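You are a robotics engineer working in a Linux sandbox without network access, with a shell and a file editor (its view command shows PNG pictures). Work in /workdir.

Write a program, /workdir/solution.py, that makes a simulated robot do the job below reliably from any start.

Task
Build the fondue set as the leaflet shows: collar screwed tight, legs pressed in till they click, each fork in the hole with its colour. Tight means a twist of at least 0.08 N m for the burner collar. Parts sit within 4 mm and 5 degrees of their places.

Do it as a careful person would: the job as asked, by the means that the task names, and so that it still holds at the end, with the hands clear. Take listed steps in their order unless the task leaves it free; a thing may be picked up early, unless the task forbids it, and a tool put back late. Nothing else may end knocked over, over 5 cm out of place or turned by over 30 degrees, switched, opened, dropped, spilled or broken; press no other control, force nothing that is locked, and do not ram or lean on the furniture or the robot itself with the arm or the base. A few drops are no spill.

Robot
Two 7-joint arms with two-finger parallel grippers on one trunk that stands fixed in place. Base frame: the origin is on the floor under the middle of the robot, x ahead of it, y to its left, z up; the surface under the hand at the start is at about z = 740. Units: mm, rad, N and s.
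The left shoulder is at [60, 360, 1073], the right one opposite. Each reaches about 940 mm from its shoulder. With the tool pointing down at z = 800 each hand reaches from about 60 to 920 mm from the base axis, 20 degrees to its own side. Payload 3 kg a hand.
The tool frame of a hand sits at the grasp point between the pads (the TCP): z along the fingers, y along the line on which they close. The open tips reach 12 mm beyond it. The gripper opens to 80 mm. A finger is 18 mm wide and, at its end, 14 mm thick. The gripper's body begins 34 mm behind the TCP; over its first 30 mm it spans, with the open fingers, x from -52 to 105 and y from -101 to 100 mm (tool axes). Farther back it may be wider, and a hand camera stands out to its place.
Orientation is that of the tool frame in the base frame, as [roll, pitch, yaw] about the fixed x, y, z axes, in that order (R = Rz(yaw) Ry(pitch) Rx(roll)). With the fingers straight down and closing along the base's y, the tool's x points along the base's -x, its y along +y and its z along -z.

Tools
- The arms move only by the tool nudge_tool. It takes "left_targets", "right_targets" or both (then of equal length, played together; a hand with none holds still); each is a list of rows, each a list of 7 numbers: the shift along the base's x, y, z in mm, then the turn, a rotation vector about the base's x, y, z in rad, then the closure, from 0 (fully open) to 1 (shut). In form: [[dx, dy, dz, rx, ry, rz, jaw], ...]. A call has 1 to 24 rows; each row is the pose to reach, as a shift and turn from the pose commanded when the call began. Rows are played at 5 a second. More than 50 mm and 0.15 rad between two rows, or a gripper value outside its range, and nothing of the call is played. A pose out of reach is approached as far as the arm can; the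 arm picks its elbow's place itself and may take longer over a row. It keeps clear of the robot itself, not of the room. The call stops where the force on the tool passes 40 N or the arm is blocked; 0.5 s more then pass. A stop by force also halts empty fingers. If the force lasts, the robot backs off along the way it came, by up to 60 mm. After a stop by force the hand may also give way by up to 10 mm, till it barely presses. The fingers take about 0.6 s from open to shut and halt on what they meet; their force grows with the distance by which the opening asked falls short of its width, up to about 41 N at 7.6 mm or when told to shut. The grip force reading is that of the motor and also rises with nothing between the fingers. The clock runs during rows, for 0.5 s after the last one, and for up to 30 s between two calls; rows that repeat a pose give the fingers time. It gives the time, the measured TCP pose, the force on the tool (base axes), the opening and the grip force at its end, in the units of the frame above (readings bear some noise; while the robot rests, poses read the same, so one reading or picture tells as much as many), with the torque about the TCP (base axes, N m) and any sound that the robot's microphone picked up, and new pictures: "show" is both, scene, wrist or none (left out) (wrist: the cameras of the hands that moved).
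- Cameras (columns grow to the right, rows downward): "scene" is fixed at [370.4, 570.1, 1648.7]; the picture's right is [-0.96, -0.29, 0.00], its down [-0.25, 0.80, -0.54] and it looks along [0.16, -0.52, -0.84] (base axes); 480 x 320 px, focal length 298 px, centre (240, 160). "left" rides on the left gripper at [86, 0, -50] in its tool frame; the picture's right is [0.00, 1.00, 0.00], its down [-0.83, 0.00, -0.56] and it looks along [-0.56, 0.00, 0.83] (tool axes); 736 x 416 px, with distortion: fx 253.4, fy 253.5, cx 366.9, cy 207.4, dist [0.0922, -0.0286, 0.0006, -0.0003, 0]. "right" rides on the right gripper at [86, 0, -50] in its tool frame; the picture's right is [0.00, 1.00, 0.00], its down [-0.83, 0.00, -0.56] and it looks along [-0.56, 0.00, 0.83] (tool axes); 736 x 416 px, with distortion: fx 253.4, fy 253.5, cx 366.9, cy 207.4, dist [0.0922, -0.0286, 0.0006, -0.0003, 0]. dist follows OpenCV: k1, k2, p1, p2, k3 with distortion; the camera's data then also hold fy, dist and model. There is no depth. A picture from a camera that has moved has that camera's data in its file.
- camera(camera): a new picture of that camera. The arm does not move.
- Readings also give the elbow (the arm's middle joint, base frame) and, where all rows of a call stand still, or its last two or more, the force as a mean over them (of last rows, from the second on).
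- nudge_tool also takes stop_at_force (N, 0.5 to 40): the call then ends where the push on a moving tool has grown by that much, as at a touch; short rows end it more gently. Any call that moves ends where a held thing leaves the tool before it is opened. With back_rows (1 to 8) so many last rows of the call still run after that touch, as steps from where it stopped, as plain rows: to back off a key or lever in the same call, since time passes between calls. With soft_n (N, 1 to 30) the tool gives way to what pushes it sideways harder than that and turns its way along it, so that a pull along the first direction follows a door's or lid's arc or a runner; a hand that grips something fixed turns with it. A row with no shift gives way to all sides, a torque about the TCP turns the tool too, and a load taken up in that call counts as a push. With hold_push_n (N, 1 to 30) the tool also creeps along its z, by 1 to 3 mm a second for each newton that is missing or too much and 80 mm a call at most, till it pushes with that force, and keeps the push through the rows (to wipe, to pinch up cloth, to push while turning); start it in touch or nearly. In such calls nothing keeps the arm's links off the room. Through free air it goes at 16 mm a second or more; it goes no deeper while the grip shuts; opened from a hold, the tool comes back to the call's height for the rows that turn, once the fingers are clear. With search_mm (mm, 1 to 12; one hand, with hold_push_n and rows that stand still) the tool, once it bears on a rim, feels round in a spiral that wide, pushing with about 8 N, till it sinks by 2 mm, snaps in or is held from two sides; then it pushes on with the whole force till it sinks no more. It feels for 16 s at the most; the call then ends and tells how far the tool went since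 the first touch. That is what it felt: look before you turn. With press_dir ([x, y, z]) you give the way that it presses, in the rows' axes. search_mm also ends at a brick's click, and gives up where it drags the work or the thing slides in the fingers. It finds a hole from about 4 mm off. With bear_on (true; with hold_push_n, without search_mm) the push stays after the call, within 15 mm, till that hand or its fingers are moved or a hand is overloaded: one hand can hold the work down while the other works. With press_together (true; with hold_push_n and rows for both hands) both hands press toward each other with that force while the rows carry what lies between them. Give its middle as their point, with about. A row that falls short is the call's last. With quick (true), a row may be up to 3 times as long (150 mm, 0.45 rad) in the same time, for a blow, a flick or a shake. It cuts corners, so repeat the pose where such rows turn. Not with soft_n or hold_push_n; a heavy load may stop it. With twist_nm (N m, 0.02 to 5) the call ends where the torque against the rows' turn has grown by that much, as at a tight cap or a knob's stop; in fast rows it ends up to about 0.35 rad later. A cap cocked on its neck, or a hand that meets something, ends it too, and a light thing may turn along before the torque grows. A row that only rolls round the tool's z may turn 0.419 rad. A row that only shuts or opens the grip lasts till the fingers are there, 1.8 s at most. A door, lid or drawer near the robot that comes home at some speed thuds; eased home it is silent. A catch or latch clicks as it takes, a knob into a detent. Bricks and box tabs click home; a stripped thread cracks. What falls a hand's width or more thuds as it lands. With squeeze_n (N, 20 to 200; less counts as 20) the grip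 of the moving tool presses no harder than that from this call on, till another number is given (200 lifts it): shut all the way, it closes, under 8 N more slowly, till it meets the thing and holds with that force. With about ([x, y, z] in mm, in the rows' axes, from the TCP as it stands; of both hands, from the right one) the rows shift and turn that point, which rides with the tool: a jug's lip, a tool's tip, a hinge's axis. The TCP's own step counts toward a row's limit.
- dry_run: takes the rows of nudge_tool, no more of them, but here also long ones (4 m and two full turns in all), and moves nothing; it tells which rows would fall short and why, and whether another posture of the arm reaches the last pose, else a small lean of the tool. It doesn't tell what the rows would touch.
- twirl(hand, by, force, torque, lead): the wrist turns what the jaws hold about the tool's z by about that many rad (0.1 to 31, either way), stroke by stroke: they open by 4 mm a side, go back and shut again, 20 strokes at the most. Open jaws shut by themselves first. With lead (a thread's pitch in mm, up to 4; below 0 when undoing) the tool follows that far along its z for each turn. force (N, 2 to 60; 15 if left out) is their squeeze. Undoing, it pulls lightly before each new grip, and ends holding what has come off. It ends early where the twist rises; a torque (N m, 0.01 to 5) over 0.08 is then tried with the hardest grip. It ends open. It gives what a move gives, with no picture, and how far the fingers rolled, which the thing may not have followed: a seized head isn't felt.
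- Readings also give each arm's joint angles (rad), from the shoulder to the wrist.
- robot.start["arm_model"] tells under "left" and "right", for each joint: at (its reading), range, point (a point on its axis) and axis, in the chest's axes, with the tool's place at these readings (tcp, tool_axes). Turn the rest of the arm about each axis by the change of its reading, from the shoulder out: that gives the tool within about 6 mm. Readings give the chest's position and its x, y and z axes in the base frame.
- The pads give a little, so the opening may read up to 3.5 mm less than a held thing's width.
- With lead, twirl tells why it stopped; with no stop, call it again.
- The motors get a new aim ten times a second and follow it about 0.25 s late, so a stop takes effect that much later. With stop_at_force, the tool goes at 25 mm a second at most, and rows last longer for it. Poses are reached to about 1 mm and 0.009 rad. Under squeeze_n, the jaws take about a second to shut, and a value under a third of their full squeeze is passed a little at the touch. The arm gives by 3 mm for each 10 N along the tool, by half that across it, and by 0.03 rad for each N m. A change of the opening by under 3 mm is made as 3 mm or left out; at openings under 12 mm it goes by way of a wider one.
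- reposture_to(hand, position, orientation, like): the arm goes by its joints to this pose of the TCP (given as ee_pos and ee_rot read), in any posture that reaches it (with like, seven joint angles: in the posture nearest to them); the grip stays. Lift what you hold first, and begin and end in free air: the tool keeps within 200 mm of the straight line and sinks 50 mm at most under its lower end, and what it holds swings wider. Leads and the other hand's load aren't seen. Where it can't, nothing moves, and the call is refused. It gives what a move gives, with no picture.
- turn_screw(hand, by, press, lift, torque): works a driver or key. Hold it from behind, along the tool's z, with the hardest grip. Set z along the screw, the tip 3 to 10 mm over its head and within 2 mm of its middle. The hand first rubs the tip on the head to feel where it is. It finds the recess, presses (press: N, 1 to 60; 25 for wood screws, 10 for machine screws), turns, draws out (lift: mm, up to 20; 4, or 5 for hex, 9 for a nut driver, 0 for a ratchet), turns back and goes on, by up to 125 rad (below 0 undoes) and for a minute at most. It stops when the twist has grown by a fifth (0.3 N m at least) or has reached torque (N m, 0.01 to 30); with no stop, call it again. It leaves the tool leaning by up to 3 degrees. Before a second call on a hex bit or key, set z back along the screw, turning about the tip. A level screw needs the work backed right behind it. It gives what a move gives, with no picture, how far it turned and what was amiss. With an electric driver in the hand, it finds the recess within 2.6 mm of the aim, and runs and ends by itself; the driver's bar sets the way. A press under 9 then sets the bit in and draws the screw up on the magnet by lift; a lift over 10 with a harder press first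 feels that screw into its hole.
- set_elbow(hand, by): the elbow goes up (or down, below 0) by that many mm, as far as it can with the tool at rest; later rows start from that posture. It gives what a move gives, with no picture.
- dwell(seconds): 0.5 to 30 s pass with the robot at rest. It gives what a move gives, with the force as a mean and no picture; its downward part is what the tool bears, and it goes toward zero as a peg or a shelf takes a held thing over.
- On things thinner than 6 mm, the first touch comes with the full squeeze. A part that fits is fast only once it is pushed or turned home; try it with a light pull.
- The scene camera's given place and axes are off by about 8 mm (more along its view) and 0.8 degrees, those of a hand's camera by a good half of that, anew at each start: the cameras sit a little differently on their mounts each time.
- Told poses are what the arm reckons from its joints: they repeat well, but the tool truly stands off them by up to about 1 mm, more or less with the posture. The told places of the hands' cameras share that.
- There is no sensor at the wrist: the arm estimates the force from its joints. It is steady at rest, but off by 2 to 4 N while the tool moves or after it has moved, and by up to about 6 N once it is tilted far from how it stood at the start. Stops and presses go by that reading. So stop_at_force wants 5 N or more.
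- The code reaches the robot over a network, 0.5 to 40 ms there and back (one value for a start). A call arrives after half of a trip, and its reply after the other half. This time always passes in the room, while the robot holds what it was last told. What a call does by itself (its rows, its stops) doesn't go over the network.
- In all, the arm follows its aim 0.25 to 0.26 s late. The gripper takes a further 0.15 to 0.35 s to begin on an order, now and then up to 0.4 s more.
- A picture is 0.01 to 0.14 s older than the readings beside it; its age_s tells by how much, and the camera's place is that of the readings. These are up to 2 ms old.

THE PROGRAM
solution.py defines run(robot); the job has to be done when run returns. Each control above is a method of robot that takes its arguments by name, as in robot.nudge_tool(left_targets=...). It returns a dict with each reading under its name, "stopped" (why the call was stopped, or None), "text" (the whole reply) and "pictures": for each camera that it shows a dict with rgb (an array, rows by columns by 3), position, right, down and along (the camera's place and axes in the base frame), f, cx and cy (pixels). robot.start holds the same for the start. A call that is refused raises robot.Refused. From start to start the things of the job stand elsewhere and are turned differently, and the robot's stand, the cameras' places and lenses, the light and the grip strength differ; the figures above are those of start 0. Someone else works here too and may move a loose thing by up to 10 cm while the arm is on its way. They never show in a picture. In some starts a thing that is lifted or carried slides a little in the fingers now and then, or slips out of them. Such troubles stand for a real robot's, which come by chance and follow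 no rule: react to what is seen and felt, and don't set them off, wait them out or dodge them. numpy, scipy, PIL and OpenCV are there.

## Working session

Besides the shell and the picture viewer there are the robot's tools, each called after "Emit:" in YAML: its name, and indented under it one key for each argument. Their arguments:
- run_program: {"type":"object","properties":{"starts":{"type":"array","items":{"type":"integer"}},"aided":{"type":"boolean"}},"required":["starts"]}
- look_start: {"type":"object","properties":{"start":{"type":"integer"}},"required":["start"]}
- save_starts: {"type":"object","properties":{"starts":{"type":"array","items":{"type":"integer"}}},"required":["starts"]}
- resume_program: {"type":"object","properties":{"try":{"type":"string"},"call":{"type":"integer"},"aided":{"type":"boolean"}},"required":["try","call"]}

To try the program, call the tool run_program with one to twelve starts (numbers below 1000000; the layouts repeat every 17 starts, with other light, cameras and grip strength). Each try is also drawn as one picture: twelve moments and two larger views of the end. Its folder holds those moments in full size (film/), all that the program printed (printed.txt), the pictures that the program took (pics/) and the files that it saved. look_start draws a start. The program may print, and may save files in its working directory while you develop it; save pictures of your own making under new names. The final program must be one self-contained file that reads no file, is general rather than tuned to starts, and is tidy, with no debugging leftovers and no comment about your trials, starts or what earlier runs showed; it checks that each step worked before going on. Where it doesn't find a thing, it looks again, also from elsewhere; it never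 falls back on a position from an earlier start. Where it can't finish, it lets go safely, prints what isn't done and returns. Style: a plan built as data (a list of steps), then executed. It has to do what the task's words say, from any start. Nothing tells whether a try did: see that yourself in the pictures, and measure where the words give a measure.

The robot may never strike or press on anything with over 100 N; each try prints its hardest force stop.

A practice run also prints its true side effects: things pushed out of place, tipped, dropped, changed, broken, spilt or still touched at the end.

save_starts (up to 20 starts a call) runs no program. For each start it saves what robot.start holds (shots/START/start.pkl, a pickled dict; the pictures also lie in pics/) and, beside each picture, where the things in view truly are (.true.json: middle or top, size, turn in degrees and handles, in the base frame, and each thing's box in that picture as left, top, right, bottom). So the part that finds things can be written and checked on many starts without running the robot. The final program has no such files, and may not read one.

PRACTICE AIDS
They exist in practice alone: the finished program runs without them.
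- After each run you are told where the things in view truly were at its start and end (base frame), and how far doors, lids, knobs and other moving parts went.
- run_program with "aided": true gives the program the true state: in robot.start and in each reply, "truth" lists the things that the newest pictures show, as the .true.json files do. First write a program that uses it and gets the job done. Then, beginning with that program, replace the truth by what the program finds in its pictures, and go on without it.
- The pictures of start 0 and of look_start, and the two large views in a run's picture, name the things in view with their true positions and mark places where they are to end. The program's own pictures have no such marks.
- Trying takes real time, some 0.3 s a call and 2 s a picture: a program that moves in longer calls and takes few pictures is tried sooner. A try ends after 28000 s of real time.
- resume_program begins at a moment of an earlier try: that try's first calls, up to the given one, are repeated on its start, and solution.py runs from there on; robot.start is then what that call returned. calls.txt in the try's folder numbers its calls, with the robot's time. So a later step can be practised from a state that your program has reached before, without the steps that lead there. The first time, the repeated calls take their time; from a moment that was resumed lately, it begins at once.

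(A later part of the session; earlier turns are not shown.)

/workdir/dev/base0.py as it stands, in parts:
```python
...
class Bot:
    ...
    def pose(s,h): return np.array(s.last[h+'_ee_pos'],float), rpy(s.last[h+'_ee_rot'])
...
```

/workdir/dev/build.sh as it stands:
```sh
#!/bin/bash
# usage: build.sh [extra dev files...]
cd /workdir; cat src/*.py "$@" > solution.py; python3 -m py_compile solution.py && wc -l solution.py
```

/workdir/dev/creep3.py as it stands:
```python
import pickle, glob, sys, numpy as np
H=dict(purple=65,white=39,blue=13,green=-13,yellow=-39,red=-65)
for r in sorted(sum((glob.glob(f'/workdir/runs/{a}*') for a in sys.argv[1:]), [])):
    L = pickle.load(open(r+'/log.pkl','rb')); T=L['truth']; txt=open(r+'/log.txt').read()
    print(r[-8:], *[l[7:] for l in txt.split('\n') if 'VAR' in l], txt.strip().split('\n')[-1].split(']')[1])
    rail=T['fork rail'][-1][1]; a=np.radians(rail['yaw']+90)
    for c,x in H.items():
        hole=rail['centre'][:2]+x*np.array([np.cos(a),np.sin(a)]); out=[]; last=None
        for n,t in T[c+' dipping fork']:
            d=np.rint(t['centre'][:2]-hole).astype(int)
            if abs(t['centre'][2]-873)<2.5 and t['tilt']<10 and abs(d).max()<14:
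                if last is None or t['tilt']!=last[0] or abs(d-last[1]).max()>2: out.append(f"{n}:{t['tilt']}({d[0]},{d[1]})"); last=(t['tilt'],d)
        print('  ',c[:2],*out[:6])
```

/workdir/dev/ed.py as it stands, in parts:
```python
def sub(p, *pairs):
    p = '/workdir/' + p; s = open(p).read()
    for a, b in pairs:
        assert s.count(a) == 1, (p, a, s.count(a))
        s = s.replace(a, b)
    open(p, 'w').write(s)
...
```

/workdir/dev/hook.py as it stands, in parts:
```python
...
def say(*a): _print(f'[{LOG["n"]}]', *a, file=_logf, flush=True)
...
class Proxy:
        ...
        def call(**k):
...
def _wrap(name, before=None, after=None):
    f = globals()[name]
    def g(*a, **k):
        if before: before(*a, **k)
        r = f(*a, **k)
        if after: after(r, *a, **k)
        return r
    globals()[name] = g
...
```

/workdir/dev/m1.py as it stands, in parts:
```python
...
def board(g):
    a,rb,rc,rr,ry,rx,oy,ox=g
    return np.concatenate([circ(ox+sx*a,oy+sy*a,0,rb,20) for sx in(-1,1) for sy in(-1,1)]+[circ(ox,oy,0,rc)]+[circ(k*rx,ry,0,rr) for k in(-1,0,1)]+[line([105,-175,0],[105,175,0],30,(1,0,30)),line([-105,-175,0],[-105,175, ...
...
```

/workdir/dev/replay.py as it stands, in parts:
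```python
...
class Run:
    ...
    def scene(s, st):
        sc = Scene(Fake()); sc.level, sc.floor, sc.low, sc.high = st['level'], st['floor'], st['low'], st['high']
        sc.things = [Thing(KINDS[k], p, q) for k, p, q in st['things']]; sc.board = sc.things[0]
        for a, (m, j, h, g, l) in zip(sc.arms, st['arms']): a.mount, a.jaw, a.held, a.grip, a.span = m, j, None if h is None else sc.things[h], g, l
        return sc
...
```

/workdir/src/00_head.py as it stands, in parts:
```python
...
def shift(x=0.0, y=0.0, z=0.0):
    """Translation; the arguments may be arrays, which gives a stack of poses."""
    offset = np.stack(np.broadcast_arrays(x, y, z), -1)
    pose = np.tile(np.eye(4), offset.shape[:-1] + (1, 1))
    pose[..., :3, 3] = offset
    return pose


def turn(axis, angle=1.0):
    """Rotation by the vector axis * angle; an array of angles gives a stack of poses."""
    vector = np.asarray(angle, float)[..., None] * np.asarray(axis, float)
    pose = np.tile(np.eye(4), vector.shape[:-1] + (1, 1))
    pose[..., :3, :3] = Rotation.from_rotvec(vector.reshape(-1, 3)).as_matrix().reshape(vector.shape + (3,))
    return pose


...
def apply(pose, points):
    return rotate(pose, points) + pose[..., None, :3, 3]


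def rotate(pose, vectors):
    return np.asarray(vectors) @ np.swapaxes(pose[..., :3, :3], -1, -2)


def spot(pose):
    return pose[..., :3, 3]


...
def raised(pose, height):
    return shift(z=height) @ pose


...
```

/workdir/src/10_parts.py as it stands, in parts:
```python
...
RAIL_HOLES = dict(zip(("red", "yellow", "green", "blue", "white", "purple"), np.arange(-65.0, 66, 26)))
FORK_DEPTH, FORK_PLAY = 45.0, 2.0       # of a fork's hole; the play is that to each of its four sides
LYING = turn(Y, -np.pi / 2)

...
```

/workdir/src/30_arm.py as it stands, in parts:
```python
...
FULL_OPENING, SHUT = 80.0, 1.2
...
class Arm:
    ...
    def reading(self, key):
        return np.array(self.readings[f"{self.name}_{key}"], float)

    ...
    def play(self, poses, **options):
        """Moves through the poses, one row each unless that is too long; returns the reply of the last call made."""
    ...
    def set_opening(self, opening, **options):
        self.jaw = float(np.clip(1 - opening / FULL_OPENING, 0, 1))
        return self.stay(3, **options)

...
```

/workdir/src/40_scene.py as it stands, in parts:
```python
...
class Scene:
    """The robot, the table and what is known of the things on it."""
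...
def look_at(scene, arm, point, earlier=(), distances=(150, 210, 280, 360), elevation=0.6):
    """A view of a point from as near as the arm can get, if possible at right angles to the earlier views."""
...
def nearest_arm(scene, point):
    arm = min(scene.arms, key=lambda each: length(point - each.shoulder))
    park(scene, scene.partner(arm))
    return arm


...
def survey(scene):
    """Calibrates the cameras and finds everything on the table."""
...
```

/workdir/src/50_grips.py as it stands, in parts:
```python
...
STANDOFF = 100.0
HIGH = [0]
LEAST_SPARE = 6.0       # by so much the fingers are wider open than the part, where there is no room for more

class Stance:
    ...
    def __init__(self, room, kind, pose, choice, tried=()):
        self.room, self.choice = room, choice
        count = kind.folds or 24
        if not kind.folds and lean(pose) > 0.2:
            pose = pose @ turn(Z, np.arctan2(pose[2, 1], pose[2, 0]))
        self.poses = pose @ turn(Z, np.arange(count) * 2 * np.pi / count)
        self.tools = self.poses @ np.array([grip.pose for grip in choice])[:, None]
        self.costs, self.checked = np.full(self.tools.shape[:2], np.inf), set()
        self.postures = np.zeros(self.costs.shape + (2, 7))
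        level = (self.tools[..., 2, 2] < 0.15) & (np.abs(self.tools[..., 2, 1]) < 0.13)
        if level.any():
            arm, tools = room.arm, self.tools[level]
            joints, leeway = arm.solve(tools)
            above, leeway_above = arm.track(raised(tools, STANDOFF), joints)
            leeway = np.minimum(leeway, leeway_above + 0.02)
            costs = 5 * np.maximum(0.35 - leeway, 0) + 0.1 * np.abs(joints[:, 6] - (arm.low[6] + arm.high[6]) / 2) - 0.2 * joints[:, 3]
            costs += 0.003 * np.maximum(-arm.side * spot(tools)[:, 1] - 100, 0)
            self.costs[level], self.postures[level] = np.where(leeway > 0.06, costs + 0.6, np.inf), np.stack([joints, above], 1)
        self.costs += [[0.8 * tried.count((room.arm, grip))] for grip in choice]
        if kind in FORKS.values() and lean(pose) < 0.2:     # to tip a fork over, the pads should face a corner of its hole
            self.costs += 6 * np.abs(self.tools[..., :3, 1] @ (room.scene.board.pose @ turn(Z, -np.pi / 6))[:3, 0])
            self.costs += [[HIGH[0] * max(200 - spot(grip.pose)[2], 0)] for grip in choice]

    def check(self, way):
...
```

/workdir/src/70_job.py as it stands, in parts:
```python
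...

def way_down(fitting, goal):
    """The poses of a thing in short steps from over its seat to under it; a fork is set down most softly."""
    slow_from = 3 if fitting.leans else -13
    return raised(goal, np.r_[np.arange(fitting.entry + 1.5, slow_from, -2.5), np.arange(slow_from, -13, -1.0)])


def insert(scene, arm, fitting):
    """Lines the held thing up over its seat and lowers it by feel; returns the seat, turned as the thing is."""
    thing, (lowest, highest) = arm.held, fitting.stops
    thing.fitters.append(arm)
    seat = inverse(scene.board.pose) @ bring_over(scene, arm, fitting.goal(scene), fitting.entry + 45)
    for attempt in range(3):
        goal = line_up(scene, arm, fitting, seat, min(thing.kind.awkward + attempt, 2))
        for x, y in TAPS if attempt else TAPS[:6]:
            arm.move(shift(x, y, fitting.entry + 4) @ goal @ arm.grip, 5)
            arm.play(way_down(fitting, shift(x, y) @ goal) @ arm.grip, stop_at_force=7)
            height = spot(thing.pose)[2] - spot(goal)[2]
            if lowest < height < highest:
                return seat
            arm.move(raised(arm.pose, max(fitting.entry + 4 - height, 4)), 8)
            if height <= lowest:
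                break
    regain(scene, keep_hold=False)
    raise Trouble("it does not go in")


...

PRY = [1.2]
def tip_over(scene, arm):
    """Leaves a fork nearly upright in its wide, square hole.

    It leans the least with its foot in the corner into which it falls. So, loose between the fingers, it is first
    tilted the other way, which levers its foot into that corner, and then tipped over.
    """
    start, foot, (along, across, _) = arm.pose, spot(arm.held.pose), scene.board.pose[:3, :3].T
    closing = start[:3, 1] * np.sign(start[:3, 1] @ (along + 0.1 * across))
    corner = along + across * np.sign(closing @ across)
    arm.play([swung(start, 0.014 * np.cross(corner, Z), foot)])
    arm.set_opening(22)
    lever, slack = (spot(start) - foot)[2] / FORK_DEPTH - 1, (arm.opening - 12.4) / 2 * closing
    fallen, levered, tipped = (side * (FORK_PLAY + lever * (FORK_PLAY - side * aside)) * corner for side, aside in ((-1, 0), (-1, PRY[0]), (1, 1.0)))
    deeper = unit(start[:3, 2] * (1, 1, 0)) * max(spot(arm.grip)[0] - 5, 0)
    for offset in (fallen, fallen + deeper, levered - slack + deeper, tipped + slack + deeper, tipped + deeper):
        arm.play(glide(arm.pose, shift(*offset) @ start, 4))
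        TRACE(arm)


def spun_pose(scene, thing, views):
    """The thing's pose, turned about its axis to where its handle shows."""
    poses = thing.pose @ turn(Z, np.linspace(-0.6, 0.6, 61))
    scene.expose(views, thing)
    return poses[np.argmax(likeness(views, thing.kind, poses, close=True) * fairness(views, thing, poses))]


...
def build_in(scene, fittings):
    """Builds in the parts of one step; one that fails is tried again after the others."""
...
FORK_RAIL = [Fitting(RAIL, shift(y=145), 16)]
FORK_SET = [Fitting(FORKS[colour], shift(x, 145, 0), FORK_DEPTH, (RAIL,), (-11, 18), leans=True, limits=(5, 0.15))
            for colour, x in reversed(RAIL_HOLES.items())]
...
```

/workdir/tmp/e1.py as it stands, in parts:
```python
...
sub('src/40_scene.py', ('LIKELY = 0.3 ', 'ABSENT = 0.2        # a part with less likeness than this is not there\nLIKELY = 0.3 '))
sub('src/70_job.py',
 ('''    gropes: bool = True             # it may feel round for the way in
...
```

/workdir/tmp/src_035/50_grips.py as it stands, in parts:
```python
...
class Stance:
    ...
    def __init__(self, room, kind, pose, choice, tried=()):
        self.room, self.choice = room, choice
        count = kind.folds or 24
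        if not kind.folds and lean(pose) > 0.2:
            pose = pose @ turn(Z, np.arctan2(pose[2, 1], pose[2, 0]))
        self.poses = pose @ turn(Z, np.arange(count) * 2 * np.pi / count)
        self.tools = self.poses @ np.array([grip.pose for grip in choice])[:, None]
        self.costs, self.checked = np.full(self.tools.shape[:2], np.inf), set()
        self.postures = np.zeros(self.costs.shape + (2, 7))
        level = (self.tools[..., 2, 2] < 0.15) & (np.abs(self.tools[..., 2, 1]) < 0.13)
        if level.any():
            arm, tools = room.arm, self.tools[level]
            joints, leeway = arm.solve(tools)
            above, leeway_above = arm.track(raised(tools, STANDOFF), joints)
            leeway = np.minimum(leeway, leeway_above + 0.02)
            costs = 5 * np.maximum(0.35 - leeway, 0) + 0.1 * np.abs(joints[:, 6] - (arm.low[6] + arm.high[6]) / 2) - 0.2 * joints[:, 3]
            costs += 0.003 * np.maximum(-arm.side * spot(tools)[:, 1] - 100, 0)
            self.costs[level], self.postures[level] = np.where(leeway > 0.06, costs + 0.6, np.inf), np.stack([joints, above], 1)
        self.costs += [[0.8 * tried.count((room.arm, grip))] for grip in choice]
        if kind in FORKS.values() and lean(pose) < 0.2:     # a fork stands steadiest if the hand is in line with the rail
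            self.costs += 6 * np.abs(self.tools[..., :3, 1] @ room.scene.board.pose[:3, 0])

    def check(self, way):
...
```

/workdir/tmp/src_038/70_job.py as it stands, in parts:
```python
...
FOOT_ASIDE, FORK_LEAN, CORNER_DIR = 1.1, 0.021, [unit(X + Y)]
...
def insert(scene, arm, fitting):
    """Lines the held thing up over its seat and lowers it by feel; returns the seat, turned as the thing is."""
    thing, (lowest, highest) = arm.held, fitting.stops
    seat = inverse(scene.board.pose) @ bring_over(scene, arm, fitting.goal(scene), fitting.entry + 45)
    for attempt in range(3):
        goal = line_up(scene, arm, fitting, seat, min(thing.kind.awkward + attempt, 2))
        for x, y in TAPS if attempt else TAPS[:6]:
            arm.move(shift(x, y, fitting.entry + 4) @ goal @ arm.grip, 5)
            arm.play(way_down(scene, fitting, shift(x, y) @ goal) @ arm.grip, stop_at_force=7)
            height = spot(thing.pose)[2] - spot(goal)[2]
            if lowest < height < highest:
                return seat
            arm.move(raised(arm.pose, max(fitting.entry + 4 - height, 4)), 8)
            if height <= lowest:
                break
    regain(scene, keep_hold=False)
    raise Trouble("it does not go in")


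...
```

```bash
cd /workdir && cp -r src tmp/src_041 && python3 - <<'E'
import sys; sys.path.insert(0,'dev')
from ed import sub, between
s=open('src/70_job.py').read()
a=s.index('def way_down('); b=s.index('def insert(')
s=s[:a]+'''FORK_FOOT, FORK_LEAN, PRESS, SLOW = np.array([2.2, 1.2, 0]), np.array([0.013, 0.017, 0]), [1.5], [1]


def way_down(scene, fitting, goal):
    """The poses of a thing in short steps from over its seat to under it.

    A fork cannot stay upright in its wide, square hole. It leans the least with its foot near the corner into which
    it falls, so it is led there on the way.
    """
    if not fitting.leans:
        return raised(goal, np.arange(fitting.entry + 1.5, -13, -2.5))
    heights = np.r_[np.arange(fitting.entry + 1.5, 4, -2.5), np.arange(3, -12, -1.0)]
    shares = np.interp(heights, (8, 36), (1, 0))
    feet = spot(goal) + np.outer(heights, Z) + np.outer(shares, rotate(scene.board.pose, FORK_FOOT))
    return shift(*feet.T) @ turn(np.cross(Z, rotate(scene.board.pose, FORK_LEAN)), shares) @ shift(*-spot(goal)) @ goal


'''+s[b:]
a=s.index('PRY = [1.2]'); b=s.index('def spun_pose(')
s=s[:a]+'''def stand_free(arm):
    """Opens the fingers while they press a fork lightly down, so that its foot cannot kick out."""
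    arm.play(raised(arm.pose, -PRESS[0] * np.array([0.5, 1, 1])))
    TRACE(arm)
    arm.held, thing = None, arm.held
    if SLOW[0]:
        closures = 1 - np.linspace(arm.opening, arm.opening + 24, 8)[1:] / FULL_OPENING
        arm.jaw = float(closures[-1])
        arm.call("nudge_tool", **{f"{arm.name}_targets": [[0, 0, 0, 0, 0, 0, closure] for closure in closures.tolist()]})
    else:
        arm.set_opening(arm.opening + 24)
    arm.held = thing


'''+s[b:]
s=s.replace('tip_over(scene, arm)','stand_free(arm)').replace('way_down(fitting, shift','way_down(scene, fitting, shift').replace('(-11, 18)','(-11, 30)')
open('src/70_job.py','w').write(s)
sub('src/50_grips.py', ('''# to tip a fork over, the pads should face a corner of its hole
            self.costs += 6 * np.abs(self.tools[..., :3, 1] @ (room.scene.board.pose @ turn(Z, -np.pi / 6))[:3, 0])
            self.costs += [[HIGH[0] * max(200 - spot(grip.pose)[2], 0)] for grip in choice]
''','''# a fork stands steadiest if the hand is in line with the rail
            self.costs += 6 * np.abs(self.tools[..., :3, 1] @ room.scene.board.pose[:3, 0])
'''), ('HIGH = [0]\n',''))
sub('src/10_parts.py', ('FORK_DEPTH, FORK_PLAY = 45.0, 2.0       # of a fork\'s hole; the play is that to each of its four sides\n',''))
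sub('src/70_job.py', ('FORK_DEPTH','45'))
E
cat > dev/x_corner.py <<'E'
VARS = [((2.8, 2.8), (.013, .013), 1.5, 1), ((2.2, 1.2), (.013, .017), 1.5, 1), ((1.2, 1.0), (.018, .018), 1.5, 1), ((2.0, 1.6), (.015, .015), 2.5, 0)]
def TRACE(arm): say('  pressed', spot(arm.pose), arm.reading('ft_force'), arm.reading('moment'))
class Stop(BaseException): pass
def _guard(*a):
    if time.time() - _T0 > 2900: raise Stop()
_wrap('line_up', _guard); _wrap('regain', _guard)
def dev_run(robot):
    k = int(abs(robot.start['left_ee_pos'][0] + robot.start['right_ee_pos'][1]) * 10) % 4
    FORK_FOOT[:2], FORK_LEAN[:2], PRESS[0], SLOW[0] = VARS[k]; say('!! VAR', VARS[k])
    sc = Scene(robot); survey(sc)
    build_in(sc, FORK_RAIL)
    build_in(sc, FORK_SET)
    p = apply(sc.board.pose, [(0, 145, 120)])[0]
    arm = nearest_arm(sc, p); look_at(sc, arm, p, (), (300, 360))
E
dev/build.sh dev/hook.py dev/x_corner.py; grep -n 'def put_in' -A28 src/70_job.py
```

```text
2271 solution.py
220:def put_in(scene, thing, fitting):
221-    """Builds one thing in and checks it. What stands in its place already is at most gripped anew, to be fastened."""
222-    sideways, height, angle = fitting.miss(scene, thing.pose)
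223-    if thing.seat is not None or not fitting.fasten and fitting.accepts(scene, thing.pose):
224-        scene.set_seat(thing, fitting.seat)
225-        return confirm(scene, fitting, thing, [])
226-    if fitting.fasten and sideways < 3 and height < fitting.stops[1] and angle < 0.08:
227-        arm, seat = grip_in_place(scene, thing), fitting.seat
228-    else:
229-        arm = fetch(scene, thing, fitting.goal(scene))
230-        seat = insert(scene, arm, fitting)
231-    try:
232-        if fitting.fasten:
233-            if min(length(spot(grip.pose) - spot(arm.grip)) for grip in GRIPS[thing.kind] if not grip.cost) > 8:
234-                raise Trouble("it needs a better grip")
235-            park(scene, scene.partner(arm))
236-            fitting.fasten(arm)
237-        if fitting.leans:
238-            stand_free(arm)
239-        scene.set_seat(thing, seat)
240-    finally:
241-        if arm.held:
242-            let_go(scene, arm)
243-    confirm(scene, fitting, thing, [scene.look(arm)])
244-
245-
246-def nearest(things, kind, goal):
247-    return min((thing for thing in things if thing.kind is kind and thing.seat is None), key=lambda thing: length(thing.centre - spot(goal)))
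248-
```

Emit:
run_program:
  starts: [105,111,109,110,112,104,113,119]
  aided: true

```text
start 105: the program ran to its end; ended at 951 s after 511 calls; force stops 0; side effects: none; picture: runs/042_start105/film.png
truly, at the start (base frame, mm): fondue board middle [663.0, -200.0, 761.0], turned -90.0 degrees; burner bowl middle [531.0, -456.0, 753.0], turned -78.0 degrees; fuel cup middle [487.0, -364.0, 756.0], turned -55.0 degrees; snuffer middle [748.0, -416.0, 753.0], turned -142.0 degrees; pot ring middle [541.0, -661.0, 748.0], turned 57.0 degrees; cheese pot middle [793.0, -640.0, 778.0], turned 86.0 degrees; fork rail middle [873.0, 186.0, 762.0], turned -47.0 degrees; red dipping fork middle [643.0, 142.0, 760.0], turned -86.0 degrees; yellow dipping fork middle [635.0, 244.0, 760.0], turned -86.0 degrees; green dipping fork middle [649.0, 74.0, 760.0], turned -86.0 degrees; blue dipping fork middle [638.0, 210.0, 760.0], turned -86.0 degrees; white dipping fork middle [646.0, 108.0, 760.0], turned -86.0 degrees; purple dipping fork middle [640.0, 176.0, 760.0], turned -86.0 degrees; pickle bowl middle [802.0, 37.0, 761.0], turned 82.0 degrees; pickle bowl middle [827.0, -101.0, 761.0], turned 13.0 degrees; pickle bowl middle [862.0, -233.0, 761.0], turned 179.0 degrees
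truly, at the end (base frame, mm): fondue board middle [663.0, -200.0, 761.0], turned -90.0 degrees; burner bowl middle [531.0, -456.0, 753.0], turned -78.0 degrees; fuel cup middle [487.0, -364.0, 756.0], turned -55.0 degrees; snuffer middle [748.0, -416.0, 753.0], turned -142.0 degrees; pot ring middle [541.0, -661.0, 748.0], turned 57.0 degrees; cheese pot middle [793.0, -640.0, 778.0], turned 86.0 degrees; fork rail middle [664.0, -55.0, 788.0], turned -90.0 degrees; red dipping fork middle [606.0, -50.0, 873.0], turned 110.0 degrees; yellow dipping fork middle [632.0, -50.0, 873.0], turned 112.0 degrees; green dipping fork middle [658.0, -50.0, 873.0], turned 112.0 degrees; blue dipping fork middle [683.0, -49.0, 873.0], turned 111.0 degrees; white dipping fork middle [710.0, -49.0, 873.0], turned 112.0 degrees; purple dipping fork middle [734.0, -50.0, 873.0], turned 113.0 degrees; pickle bowl middle [802.0, 37.0, 761.0], turned 82.0 degrees; pickle bowl middle [827.0, -101.0, 761.0], turned 13.0 degrees; pickle bowl middle [862.0, -233.0, 761.0], turned 179.0 degrees

start 111: the program ran to its end; ended at 462 s after 259 calls; force stops 0; side effects: none; picture: runs/042_start111/film.png
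truly, at the start (base frame, mm): fondue board middle [544.0, 10.0, 761.0], turned -90.0 degrees; burner bowl middle [407.0, -261.0, 753.0], turned -85.0 degrees; fuel cup middle [371.0, -86.0, 756.0], turned 135.0 degrees; snuffer middle [339.0, 105.0, 753.0], turned 112.0 degrees; pot ring middle [436.0, -418.0, 748.0], turned -10.0 degrees; cheese pot middle [613.0, -317.0, 778.0], turned -2.0 degrees; fork rail middle [665.0, 364.0, 762.0], turned 10.0 degrees; red dipping fork middle [472.0, 335.0, 760.0], turned -84.0 degrees; yellow dipping fork middle [460.0, 436.0, 760.0], turned -84.0 degrees; green dipping fork middle [480.0, 267.0, 760.0], turned -84.0 degrees; blue dipping fork middle [464.0, 402.0, 760.0], turned -84.0 degrees; white dipping fork middle [476.0, 301.0, 760.0], turned -84.0 degrees; purple dipping fork middle [468.0, 369.0, 760.0], turned -84.0 degrees; pickle bowl middle [740.0, -8.0, 761.0], turned 6.0 degrees; pickle bowl middle [740.0, -103.0, 761.0], turned 3.0 degrees; pickle bowl middle [759.0, 185.0, 761.0], turned 43.0 degrees
truly, at the end (base frame, mm): fondue board middle [544.0, 10.0, 761.0], turned -90.0 degrees; burner bowl middle [407.0, -261.0, 753.0], turned -85.0 degrees; fuel cup middle [371.0, -86.0, 756.0], turned 135.0 degrees; pot ring middle [436.0, -418.0, 748.0], turned -10.0 degrees; cheese pot middle [613.0, -317.0, 778.0], turned -2.0 degrees; fork rail middle [545.0, 156.0, 788.0], turned -90.0 degrees; red dipping fork middle [472.0, 335.0, 760.0], turned -83.0 degrees; yellow dipping fork middle [460.0, 436.0, 760.0], turned -83.0 degrees; green dipping fork middle [480.0, 268.0, 760.0], turned -83.0 degrees; blue dipping fork middle [589.0, 524.0, 746.0], turned -121.0 degrees; white dipping fork middle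 [587.0, 159.0, 873.0], turned 113.0 degrees; purple dipping fork middle [617.0, 160.0, 873.0], turned 113.0 degrees; pickle bowl middle [740.0, -8.0, 761.0], turned 6.0 degrees; pickle bowl middle [740.0, -103.0, 761.0], turned 3.0 degrees; pickle bowl middle [759.0, 185.0, 761.0], turned 43.0 degrees; burner collar middle [379.0, 18.0, 752.0], turned -173.0 degrees
ut_in, nearest(scene.things, fitting.kind, fitting.goal(scene)), fitting)
  File "solution.py", line 1803, in persist
    regain(scene, keep_hold=attempt % 2 == 1)
  File "solution.py", line 2212, in g
    if before: before(*a, **k)
TypeError: _guard() got an unexpected keyword argument 'keep_hold'

start 109: the program ran to its end; ended at 774 s after 414 calls; force stops 0; side effects: none; picture: runs/042_start109/film.png
truly, at the start (base frame, mm): fondue board middle [667.0, 7.0, 761.0], turned -92.0 degrees; burner bowl middle [539.0, -302.0, 753.0], turned 12.0 degrees; fuel cup middle [516.0, -198.0, 756.0], turned -176.0 degrees; snuffer middle [498.0, 71.0, 753.0], turned -73.0 degrees; pot ring middle [564.0, -471.0, 748.0], turned 165.0 degrees; cheese pot middle [830.0, -344.0, 778.0], turned -63.0 degrees; fork rail middle [818.0, 351.0, 762.0], turned -177.0 degrees; red dipping fork middle [643.0, 386.0, 760.0], turned -91.0 degrees; yellow dipping fork middle [645.0, 488.0, 760.0], turned -91.0 degrees; green dipping fork middle [642.0, 318.0, 760.0], turned -91.0 degrees; blue dipping fork middle [645.0, 454.0, 760.0], turned -91.0 degrees; white dipping fork middle [643.0, 352.0, 760.0], turned -91.0 degrees; purple dipping fork middle [644.0, 420.0, 760.0], turned -91.0 degrees; pickle bowl middle [834.0, 142.0, 761.0], turned 124.0 degrees; pickle bowl middle [838.0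, 11.0, 761.0], turned 19.0 degrees; pickle bowl middle [846.0, -157.0, 761.0], turned 36.0 degrees
truly, at the end (base frame, mm): fondue board middle [667.0, 7.0, 761.0], turned -92.0 degrees; burner bowl middle [539.0, -302.0, 753.0], turned 12.0 degrees; fuel cup middle [516.0, -198.0, 756.0], turned -176.0 degrees; snuffer middle [498.0, 71.0, 753.0], turned -73.0 degrees; pot ring middle [564.0, -471.0, 748.0], turned 165.0 degrees; cheese pot middle [830.0, -344.0, 778.0], turned -63.0 degrees; fork rail middle [671.0, 153.0, 788.0], turned -92.0 degrees; red dipping fork middle [612.0, 157.0, 873.0], turned 108.0 degrees; yellow dipping fork middle [640.0, 155.0, 873.0], turned 111.0 degrees; green dipping fork middle [663.0, 157.0, 873.0], turned 108.0 degrees; blue dipping fork middle [692.0, 160.0, 873.0], turned 111.0 degrees; white dipping fork middle [718.0, 156.0, 873.0], turned 111.0 degrees; purple dipping fork middle [744.0, 156.0, 873.0], turned 111.0 degrees; pickle bowl middle [834.0, 142.0, 761.0], turned 124.0 degrees; pickle bowl middle [838.0, 11.0, 761.0], turned 19.0 degrees; pickle bowl middle [846.0, -157.0, 761.0], turned 36.0 degrees

start 110: the program ran to its end; ended at 953 s after 511 calls; force stops 0; side effects: none; picture: runs/042_start110/film.png
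truly, at the start (base frame, mm): fondue board middle [663.0, -150.0, 761.0], turned -90.0 degrees; burner bowl middle [497.0, -416.0, 753.0], turned -95.0 degrees; fuel cup middle [605.0, -376.0, 756.0], turned -128.0 degrees; snuffer middle [486.0, -107.0, 753.0], turned -163.0 degrees; pot ring middle [526.0, -627.0, 748.0], turned 63.0 degrees; cheese pot middle [805.0, -536.0, 778.0], turned -29.0 degrees; fork rail middle [852.0, 158.0, 762.0], turned -37.0 degrees; red dipping fork middle [537.0, 208.0, 760.0], turned -86.0 degrees; yellow dipping fork middle [529.0, 309.0, 760.0], turned -86.0 degrees; green dipping fork middle [541.0, 140.0, 760.0], turned -86.0 degrees; blue dipping fork middle [532.0, 275.0, 760.0], turned -86.0 degrees; white dipping fork middle [539.0, 174.0, 760.0], turned -86.0 degrees; purple dipping fork middle [534.0, 242.0, 760.0], turned -86.0 degrees; pickle bowl middle [863.0, -60.0, 761.0], turned -2.0 degrees; pickle bowl middle [829.0, -149.0, 761.0], turned -85.0 degrees; pickle bowl middle [834.0, -295.0, 761.0], turned -149.0 degrees
truly, at the end (base frame, mm): fondue board middle [663.0, -150.0, 761.0], turned -90.0 degrees; burner bowl middle [497.0, -416.0, 753.0], turned -95.0 degrees; fuel cup middle [605.0, -376.0, 756.0], turned -128.0 degrees; snuffer middle [486.0, -107.0, 753.0], turned -163.0 degrees; pot ring middle [526.0, -627.0, 748.0], turned 63.0 degrees; cheese pot middle [805.0, -536.0, 778.0], turned -29.0 degrees; fork rail middle [664.0, -5.0, 788.0], turned -90.0 degrees; red dipping fork middle [604.0, 2.0, 873.0], turned 113.0 degrees; yellow dipping fork middle [630.0, 2.0, 873.0], turned 110.0 degrees; green dipping fork middle [656.0, 3.0, 873.0], turned 110.0 degrees; blue dipping fork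 middle [683.0, 0.0, 873.0], turned 113.0 degrees; white dipping fork middle [708.0, 0.0, 873.0], turned 113.0 degrees; purple dipping fork middle [736.0, -6.0, 873.0], turned 112.0 degrees; pickle bowl middle [863.0, -60.0, 761.0], turned -2.0 degrees; pickle bowl middle [829.0, -149.0, 761.0], turned -85.0 degrees; pickle bowl middle [834.0, -295.0, 761.0], turned -149.0 degrees

start 112: the program ran to its end; ended at 748 s after 411 calls; force stops 0; side effects: none; picture: runs/042_start112/film.png
truly, at the start (base frame, mm): fondue board middle [557.0, 45.0, 761.0], turned -88.0 degrees; burner bowl middle [476.0, -220.0, 753.0], turned -101.0 degrees; snuffer middle [373.0, 39.0, 753.0], turned -90.0 degrees; pot ring middle [426.0, -382.0, 748.0], turned -7.0 degrees; cheese pot middle [652.0, -411.0, 778.0], turned 87.0 degrees; fork rail middle [775.0, 393.0, 762.0], turned -168.0 degrees; red dipping fork middle [551.0, 378.0, 760.0], turned -95.0 degrees; yellow dipping fork middle [558.0, 480.0, 760.0], turned -95.0 degrees; green dipping fork middle [546.0, 310.0, 760.0], turned -95.0 degrees; blue dipping fork middle [556.0, 446.0, 760.0], turned -95.0 degrees; white dipping fork middle [548.0, 344.0, 760.0], turned -95.0 degrees; purple dipping fork middle [553.0, 412.0, 760.0], turned -95.0 degrees; pickle bowl middle [741.0, 179.0, 761.0], turned 165.0 degrees; pickle bowl middle [594.0, -241.0, 761.0], turned 85.0 degrees; pickle bowl middle [749.0, -90.0, 761.0], turned -106.0 degrees; burner collar middle [382.0, -45.0, 752.0], turned -7.0 degrees
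truly, at the end (base frame, mm): fondue board middle [557.0, 45.0, 761.0], turned -88.0 degrees; burner bowl middle [476.0, -220.0, 753.0], turned -101.0 degrees; fuel cup middle [398.0, -139.0, 756.0], turned 89.0 degrees; snuffer middle [373.0, 39.0, 753.0], turned -90.0 degrees; pot ring middle [426.0, -382.0, 748.0], turned -7.0 degrees; cheese pot middle [652.0, -411.0, 778.0], turned 87.0 degrees; fork rail middle [552.0, 190.0, 788.0], turned -88.0 degrees; red dipping fork middle [493.0, 193.0, 873.0], turned 115.0 degrees; yellow dipping fork middle [520.0, 195.0, 873.0], turned 114.0 degrees; green dipping fork middle [546.0, 197.0, 873.0], turned 115.0 degrees; blue dipping fork middle [572.0, 192.0, 873.0], turned 115.0 degrees; white dipping fork middle [598.0, 195.0, 873.0], turned 115.0 degrees; purple dipping fork middle [623.0, 198.0, 873.0], turned 115.0 degrees; pickle bowl middle [741.0, 179.0, 761.0], turned 165.0 degrees; pickle bowl middle [594.0, -241.0, 761.0], turned 85.0 degrees; pickle bowl middle [749.0, -90.0, 761.0], turned -106.0 degrees

start 104: the program ran to its end; ended at 175 s after 82 calls; force stops 0; side effects: none; picture: runs/042_start104/film.png
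truly, at the start (base frame, mm): fondue board middle [661.0, 8.0, 761.0], turned -90.0 degrees; burner bowl middle [548.0, -281.0, 753.0], turned -157.0 degrees; fuel cup middle [499.0, -167.0, 756.0], turned -59.0 degrees; snuffer middle [495.0, 20.0, 753.0], turned -3.0 degrees; pot ring middle [593.0, -466.0, 748.0], turned -11.0 degrees; cheese pot middle [836.0, -392.0, 778.0], turned -13.0 degrees; fork rail middle [929.0, 359.0, 762.0], turned 62.0 degrees; red dipping fork middle [640.0, 364.0, 760.0], turned -106.0 degrees; yellow dipping fork middle [669.0, 462.0, 760.0], turned -106.0 degrees; green dipping fork middle [621.0, 298.0, 760.0], turned -106.0 degrees; blue dipping fork middle [659.0, 429.0, 760.0], turned -106.0 degrees; white dipping fork middle [631.0, 331.0, 760.0], turned -106.0 degrees; purple dipping fork middle [650.0, 396.0, 760.0], turned -106.0 degrees; pickle bowl middle [834.0, 131.0, 761.0], turned -152.0 degrees; pickle bowl middle [833.0, 21.0, 761.0], turned -35.0 degrees; pickle bowl middle [842.0, -182.0, 761.0], turned -7.0 degrees
truly, at the end (base frame, mm): fondue board middle [661.0, 8.0, 761.0], turned -90.0 degrees; burner bowl middle [548.0, -281.0, 753.0], turned -157.0 degrees; fuel cup middle [499.0, -167.0, 756.0], turned -59.0 degrees; snuffer middle [495.0, 20.0, 753.0], turned -3.0 degrees; pot ring middle [593.0, -466.0, 748.0], turned -11.0 degrees; cheese pot middle [836.0, -392.0, 778.0], turned -13.0 degrees; fork rail middle [927.0, 301.0, 762.0], turned 66.0 degrees; red dipping fork middle [640.0, 364.0, 760.0], turned -106.0 degrees; yellow dipping fork middle [669.0, 462.0, 760.0], turned -106.0 degrees; green dipping fork middle [621.0, 298.0, 760.0], turned -106.0 degrees; blue dipping fork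 middle [659.0, 429.0, 760.0], turned -106.0 degrees; white dipping fork middle [631.0, 331.0, 760.0], turned -106.0 degrees; purple dipping fork middle [650.0, 396.0, 760.0], turned -106.0 degrees; pickle bowl middle [834.0, 131.0, 761.0], turned -152.0 degrees; pickle bowl middle [833.0, 21.0, 761.0], turned -35.0 degrees; burner collar middle [494.0, -70.0, 752.0], turned -84.0 degrees
ut_in, nearest(scene.things, fitting.kind, fitting.goal(scene)), fitting)
  File "solution.py", line 1803, in persist
    regain(scene, keep_hold=attempt % 2 == 1)
  File "solution.py", line 2212, in g
    if before: before(*a, **k)
TypeError: _guard() got an unexpected keyword argument 'keep_hold'

start 113: the program ran to its end; ended at 747 s after 404 calls; force stops 0; side effects: none; picture: runs/042_start113/film.png
truly, at the start (base frame, mm): fondue board middle [660.0, -94.0, 761.0], turned -90.0 degrees; burner bowl middle [511.0, -352.0, 753.0], turned 50.0 degrees; fuel cup middle [501.0, -247.0, 756.0], turned 131.0 degrees; snuffer middle [482.0, -69.0, 753.0], turned 40.0 degrees; pot ring middle [510.0, -512.0, 748.0], turned -96.0 degrees; cheese pot middle [728.0, -382.0, 778.0], turned 91.0 degrees; fork rail middle [824.0, 198.0, 762.0], turned 95.0 degrees; red dipping fork middle [578.0, 252.0, 760.0], turned -83.0 degrees; yellow dipping fork middle [565.0, 354.0, 760.0], turned -83.0 degrees; green dipping fork middle [587.0, 185.0, 760.0], turned -83.0 degrees; blue dipping fork middle [569.0, 320.0, 760.0], turned -83.0 degrees; white dipping fork middle [582.0, 219.0, 760.0], turned -83.0 degrees; purple dipping fork middle [574.0, 286.0, 760.0], turned -83.0 degrees; pickle bowl middle [825.0, 52.0, 761.0], turned -114.0 degrees; pickle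 bowl middle [842.0, -82.0, 761.0], turned -133.0 degrees; pickle bowl middle [822.0, -185.0, 761.0], turned -69.0 degrees
truly, at the end (base frame, mm): fondue board middle [660.0, -94.0, 761.0], turned -90.0 degrees; burner bowl middle [511.0, -352.0, 753.0], turned 50.0 degrees; fuel cup middle [501.0, -247.0, 756.0], turned 131.0 degrees; snuffer middle [482.0, -69.0, 753.0], turned 40.0 degrees; pot ring middle [510.0, -512.0, 748.0], turned -96.0 degrees; cheese pot middle [728.0, -382.0, 778.0], turned 91.0 degrees; fork rail middle [661.0, 52.0, 788.0], turned -90.0 degrees; red dipping fork middle [602.0, 54.0, 873.0], turned 110.0 degrees; yellow dipping fork middle [627.0, 55.0, 873.0], turned 110.0 degrees; green dipping fork middle [652.0, 55.0, 873.0], turned 110.0 degrees; blue dipping fork middle [681.0, 58.0, 873.0], turned 111.0 degrees; white dipping fork middle [707.0, 55.0, 873.0], turned 112.0 degrees; purple dipping fork middle [732.0, 58.0, 873.0], turned 112.0 degrees; pickle bowl middle [825.0, 52.0, 761.0], turned -114.0 degrees; pickle bowl middle [842.0, -82.0, 761.0], turned -133.0 degrees; pickle bowl middle [822.0, -185.0, 761.0], turned -69.0 degrees

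start 119: the program ran to its end; ended at 821 s after 446 calls; force stops 0; side effects: none; picture: runs/042_start119/film.png
truly, at the start (base frame, mm): fondue board middle [667.0, -30.0, 761.0], turned -89.0 degrees; burner bowl middle [495.0, -261.0, 753.0], turned -99.0 degrees; fuel cup middle [461.0, -187.0, 756.0], turned -175.0 degrees; snuffer middle [471.0, -9.0, 753.0], turned -75.0 degrees; pot ring middle [518.0, -458.0, 748.0], turned -22.0 degrees; cheese pot middle [766.0, -388.0, 778.0], turned 90.0 degrees; fork rail middle [745.0, 340.0, 762.0], turned -177.0 degrees; red dipping fork middle [531.0, 318.0, 760.0], turned -95.0 degrees; yellow dipping fork middle [540.0, 420.0, 760.0], turned -95.0 degrees; green dipping fork middle [526.0, 250.0, 760.0], turned -95.0 degrees; blue dipping fork middle [537.0, 386.0, 760.0], turned -95.0 degrees; white dipping fork middle [528.0, 284.0, 760.0], turned -95.0 degrees; purple dipping fork middle [534.0, 352.0, 760.0], turned -95.0 degrees; pickle bowl middle [826.0, 214.0, 761.0], turned -136.0 degrees; pickle bowl middle [846.0, 87.0, 761.0], turned 131.0 degrees; pickle bowl middle [839.0, -168.0, 761.0], turned -43.0 degrees
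truly, at the end (base frame, mm): fondue board middle [667.0, -30.0, 761.0], turned -89.0 degrees; burner bowl middle [495.0, -261.0, 753.0], turned -99.0 degrees; fuel cup middle [461.0, -187.0, 756.0], turned -175.0 degrees; snuffer middle [471.0, -9.0, 753.0], turned -75.0 degrees; pot ring middle [518.0, -458.0, 748.0], turned -22.0 degrees; cheese pot middle [766.0, -388.0, 778.0], turned 90.0 degrees; fork rail middle [664.0, 115.0, 788.0], turned -89.0 degrees; red dipping fork middle [605.0, 117.0, 873.0], turned 110.0 degrees; yellow dipping fork middle [630.0, 119.0, 873.0], turned 110.0 degrees; green dipping fork middle [655.0, 118.0, 873.0], turned 110.0 degrees; blue dipping fork middle [685.0, 120.0, 873.0], turned 114.0 degrees; white dipping fork middle [711.0, 121.0, 873.0], turned 114.0 degrees; purple dipping fork middle [734.0, 122.0, 873.0], turned 116.0 degrees; pickle bowl middle [826.0, 214.0, 761.0], turned -136.0 degrees; pickle bowl middle [846.0, 87.0, 761.0], turned 131.0 degrees; pickle bowl middle [839.0, -168.0, 761.0], turned -43.0 degrees
```

```bash
cd /workdir && python3 dev/creep3.py 042; cat src/55_fallen.py
```

```text
start104 VAR ((2.0, 1.6), (0.015, 0.015), 2.5, 0)  END rss=323 t=175 real=204
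   pu
   wh
   bl
   gr
   ye
   re
start105 VAR ((2.8, 2.8), (0.013, 0.013), 1.5, 1)  END rss=366 t=951 real=1094
   pu 159:2(3,3) 161:3(4,3) 298:4(5,5)
   wh 238:3(3,4) 239:2(3,4) 240:5(7,4) 298:6(7,6)
   bl 299:2(2,4) 301:4(5,5)
   gr 379:2(2,4) 381:5(7,5)
   ye 432:3(3,4) 434:5(7,5)
   re 488:3(2,4) 490:5(7,5)
start109 VAR ((2.2, 1.2), (0.013, 0.017), 1.5, 1)  END rss=351 t=774 real=977
   pu 159:2(2,3) 161:4(5,3) 307:5(7,5) 350:6(8,5)
   wh 221:2(2,3) 223:5(7,3)
   bl 265:3(2,2) 267:7(7,6)
   gr 308:2(4,3) 310:3(4,4)
   ye 351:3(4,2) 353:5(7,1)
   re 396:2(4,2) 398:3(6,2)
start110 VAR ((1.2, 1.0), (0.018, 0.018), 1.5, 1)  END rss=320 t=953 real=1142
   pu 164:2(2,2) 166:5(7,-1)
   wh 244:2(3,3) 246:3(4,3) 488:4(5,5)
   bl 322:2(3,3) 324:3(5,3) 433:4(6,4)
   gr 379:2(3,2) 381:4(4,6) 433:5(5,7) 489:6(5,8)
   ye 434:2(4,2) 436:4(5,6) 491:5(5,7)
   re 489:2(3,3) 491:5(5,7)
start111 VAR ((2.8, 2.8), (0.013, 0.013), 1.5, 1)  END rss=348 t=462 real=553
   pu 150:2(3,2) 152:5(7,3)
   wh 213:2(3,3)
   bl
   gr
   ye
   re
start112 VAR ((1.2, 1.0), (0.018, 0.018), 1.5, 1)  END rss=324 t=748 real=949
   pu 140:2(3,3) 142:4(5,4) 301:5(6,6)
   wh 206:2(2,3) 208:5(7,4)
   bl 252:3(3,4) 254:5(7,2)
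   gr 296:2(3,1) 298:5(5,7) 299:6(5,7) 301:7(7,7)
   ye 343:2(3,2) 345:6(6,6)
   re 388:2(3,2) 390:5(6,5)
start113 VAR ((2.0, 1.6), (0.015, 0.015), 2.5, 0)  END rss=325 t=747 real=940
   pu 156:2(3,2) 158:4(5,5) 267:5(5,5)
   wh 223:2(2,2) 225:4(6,2) 267:5(7,2)
   bl 268:3(3,2) 270:6(7,5)
   gr 307:2(3,2) 346:3(4,3)
   ye 347:3(4,3)
   re 386:2(3,2) 388:4(6,2)
start119 VAR ((2.8, 2.8), (0.013, 0.013), 1.5, 1)  END rss=324 t=821 real=1013
   pu 138:2(4,3) 203:3(5,4)
   wh 203:2(3,3) 205:5(8,4)
   bl 273:2(3,4) 275:5(8,4)
   gr 327:2(4,3)
   ye 384:2(4,4) 386:3(5,5)
   re 430:3(4,3)


# ------------------------------------------------------------------------------------- fallen things

def height_map(scene, thing, corner, shape, gap):
    """How high the things reach on which this one may land, on a grid; it may get under the ring, unless it is the pot."""
    points = np.concatenate([other.cloud for other in scene.others(thing, *scene.built(RING, POT) * (thing.kind is not POT))])
    cells = np.rint((points[:, :2] - corner) / gap).astype(int)
    inside = ((cells >= 0) & (cells < shape)).all(1)
    heights = np.full(shape, scene.level, np.float32)
    np.maximum.at(heights, tuple(cells[inside].T), points[inside, 2])
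    return cv2.morphologyEx(heights, cv2.MORPH_CLOSE, np.ones((3, 3), np.uint8))


def let_sink(scene, thing):
    """Takes a fallen thing to lie on what was right under it, till it is found."""
    cloud, gap = thing.cloud, 3.0
    corner = cloud[:, :2].min(0)
    cells = np.rint((cloud[:, :2] - corner) / gap).astype(int)
    beneath = height_map(scene, thing, corner, cells.max(0) + 1, gap)[tuple(cells.T)]
    thing.pose = raised(thing.pose, min((beneath - cloud[:, 2]).max(), 0))


def attitudes(kind, step, steepest):
    """Poses of a part with its centre at the origin, about a step apart, that do not stand that centre too high."""
    quarter = int(np.pi / 2 / step) + 1
    pitches = np.arange(-2 * quarter * kind.folds, 2 * quarter + 1) * np.pi / 2 / quarter
    pitched = turn(Y, pitches[np.abs(pitches) < steepest]) @ shift(*-kind.skin.mean(0))
    heights = -apply(pitched, kind.skin)[..., 2].min(-1)
    for pose in pitched[heights < heights.min() + 35]:
        count = int(4 * quarter * (kind.folds or np.sin(lean(pose)))) + 1
        yield from turn(Z, np.arange(count) * 2 * np.pi / count) @ pose


def landings(scene, thing, kind, low, high, gap):
    """Stacks of poses in which a thing could have come to rest within a rectangle: borne on all sides of its centre."""
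    border, size = int(1.5 * kind.radius / gap) + 2, ((high - low) / gap).astype(int) + 1
    heights = height_map(scene, thing, low - border * gap, size + 2 * border, gap)
    for attitude in attitudes(kind, gap / kind.radius, 4 if thing.kind in (*TUMBLED, *RODS) else 0.6):
        skin = apply(attitude, kind.skin).astype(np.float32)
        skin = skin[np.argsort(skin[:, 2])]
        under = skin[np.unique(np.floor(skin[:, :2] / max(gap, kind.radius / 8)) @ (1, 1000), return_index=True)[1]]
        sectors = np.where(length(under[:, :2]) < 0.15 * kind.radius, 8, np.arctan2(under[:, 1], under[:, 0]) // (np.pi / 4) % 8).astype(int)
        bearing = np.zeros((9, *size), np.float32)
        for (i, j), z, sector in zip(np.rint(under[:, :2] / gap).astype(int) + border, under[:, 2], sectors):
            np.maximum(bearing[sector], heights[i:i + size[0], j:j + size[1]] - z, out=bearing[sector])
        top = bearing.max(0)
        borne = bearing > top - 0.55 * gap
        steady = borne[8] | np.all([borne[np.arange(k, k + 4) % 8].any(0) for k in range(8)], 0)
        yield (shift(*(low + gap * np.argwhere(steady)).T, top[steady]) @ attitude).astype(np.float32)


def evidence(views, edges, poses):
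    """How much speaks for each pose: edges that are borne out count for it, the others against."""
    return sum((support - 0.25) * share for support, share in (view.edge_support(edges, poses) for view in views)) / len(views)


def sift(views, kind, poses, count):
    """The likeliest of many poses, judged by ever more of the edges."""
    for (colour, points), view in product(kind.swatches if kind is not RAIL else (), views):
        poses = poses[view.colour_at(colour, apply(poses, points[:2])).mean(-1) > 0.45]
    merits, order = np.zeros(len(poses)), np.random.default_rng(0).permutation(len(kind.edges))
    for view, rows in zip(views * 3, np.split(order, np.cumsum([6, 6, 12, 24, 48]))):
        if len(poses) > count and len(rows):
            merits = merits + len(rows) * evidence([view], kind.edges[rows], poses)
            best = np.argsort(-merits)[:max(count, len(poses) // 3)]
            poses, merits = poses[best], merits[best]
    return poses[:count]


def search_fallen(scene, thing, views, point, reach):
    """The evidence for the best pose of a thing that may lie in any way near a point, or in one of its places, and that pose."""
    kind = core = FALLEN.get(thing.kind, thing.kind)
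    low, high = np.maximum(point[:2] - reach, scene.low), np.minimum(point[:2] + reach, scene.high)
    if thing.kind not in (RAIL, *RODS):
        width = kind.skin[:, 1].max() + 1
        core = Kind(kind.name, kind.skin[length(kind.skin[:, :2]) < width], [kind.edges[length(kind.edges[:, :2]) < width]], folds=0)
    gap = 3 + core.radius / 100
    scene.expose(views, thing)
    for view in views:
        if thing.kind is LEG:
            view.silhouette("soot")
        for other in scene.others(thing):
            if other.kind.outlines and (thing.kind is not LEG or "black" in dict(other.kind.swatches)):
                view.blank_out(other.kind.edges, other.pose)
    poses = thing.places + [pose for _, pose in search(views, thing.kind, raised(kind.rest, scene.level), low, high, 2) if thing.kind not in RODS]
    if thing is not scene.board:
        landed = np.concatenate([sift(views, core, stack, 10) for stack in landings(scene, thing, core, low, high, gap)])
        spins = turn(Z, np.arange(0, 2 * np.pi, gap / kind.radius) if kind.folds else [0])
        if thing.kind in TUMBLED:
            spins = np.r_[spins, shift(z=2 * core.middle[2]) @ turn(X, np.pi) @ spins]
        for pose in landed[best_apart(core, landed, evidence(views, core.edges, landed), 14)]:
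            poses.append(pose @ spins[np.argmax(evidence(views, kind.edges, pose @ spins))])
    known, found = cKDTree(np.concatenate([other.cloud for other in scene.others(thing, scene.board)])), [(0, None)]
    for pose in poses:
        guess = Guess(kind, pose, np.repeat((gap, gap / kind.radius), 3) * 0.7)
        home_in(views, guess, 3, 250)
        adjust(views, [guess], (2, 1.2))
        if np.mean(known.query(apply(guess.best, kind.skin))[0] < 3) < 0.3:
            tint = np.mean([[view.colour_at(colour, apply(guess.best, points)).mean() for colour, points in kind.swatches] for view in views])
            found.append((evidence(views, kind.edges, guess.best) * tint * (1.3 if lean(guess.best) < 0.1 else 1), guess.best))
    return max(found, key=lambda each: each[0])


def settled(scene, kind, pose):
    """A measured pose, made exact where it is nearly that of a part that stands or lies on the table."""
    clearance = apply(pose, kind.skin)[:, 2].min() - scene.level
    if abs(clearance) < 5 and lean(pose) < 0.06:
        return shift(*spot(pose)[:2], scene.level) @ turn(Z, heading(pose)) @ kind.rest
    return raised(pose, -clearance) if clearance < 3 else pose


def find_again(scene, thing):
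    """Searches around the place where a thing was, then all over the table; what turns up gets a second look."""
    def view_of(point, distances):
        with suppress(Refusal):
            views.append(look_at(scene, nearest_arm(scene, point), point, views[-1:], distances, 1.2))

    last = np.r_[thing.centre[:2], thing.cloud[:, 2].min() + 20]
    grid = [np.r_[x, y, scene.level + 20] for x in scene.low[0] + np.array([130, 390]) for y in np.arange(scene.low[1] + 130, scene.high[1], 260)]
    views = []
    for point in [last, last, *sorted(grid, key=lambda each: length(each - last))]:
        del views[0 if point is not last else 2:]
        for _ in range(2):
            view_of(point, (290, 340, 400))
        weight, pose = search_fallen(scene, thing, views, point, 160) if len(views) > 1 else (0, None)
        if weight > 0.06:
            middle = apply(pose, [thing.kind.middle])[0]
            view_of(middle, (200, 260, 330))
            weight, pose = search_fallen(scene, thing, views, middle, 30)
        if weight > 0.1:
            thing.pose, thing.lost = settled(scene, thing.kind, pose), False
            return scene.place_board(scene.board.pose)
    raise Missing(f"the {thing.kind.name} cannot be found")
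```

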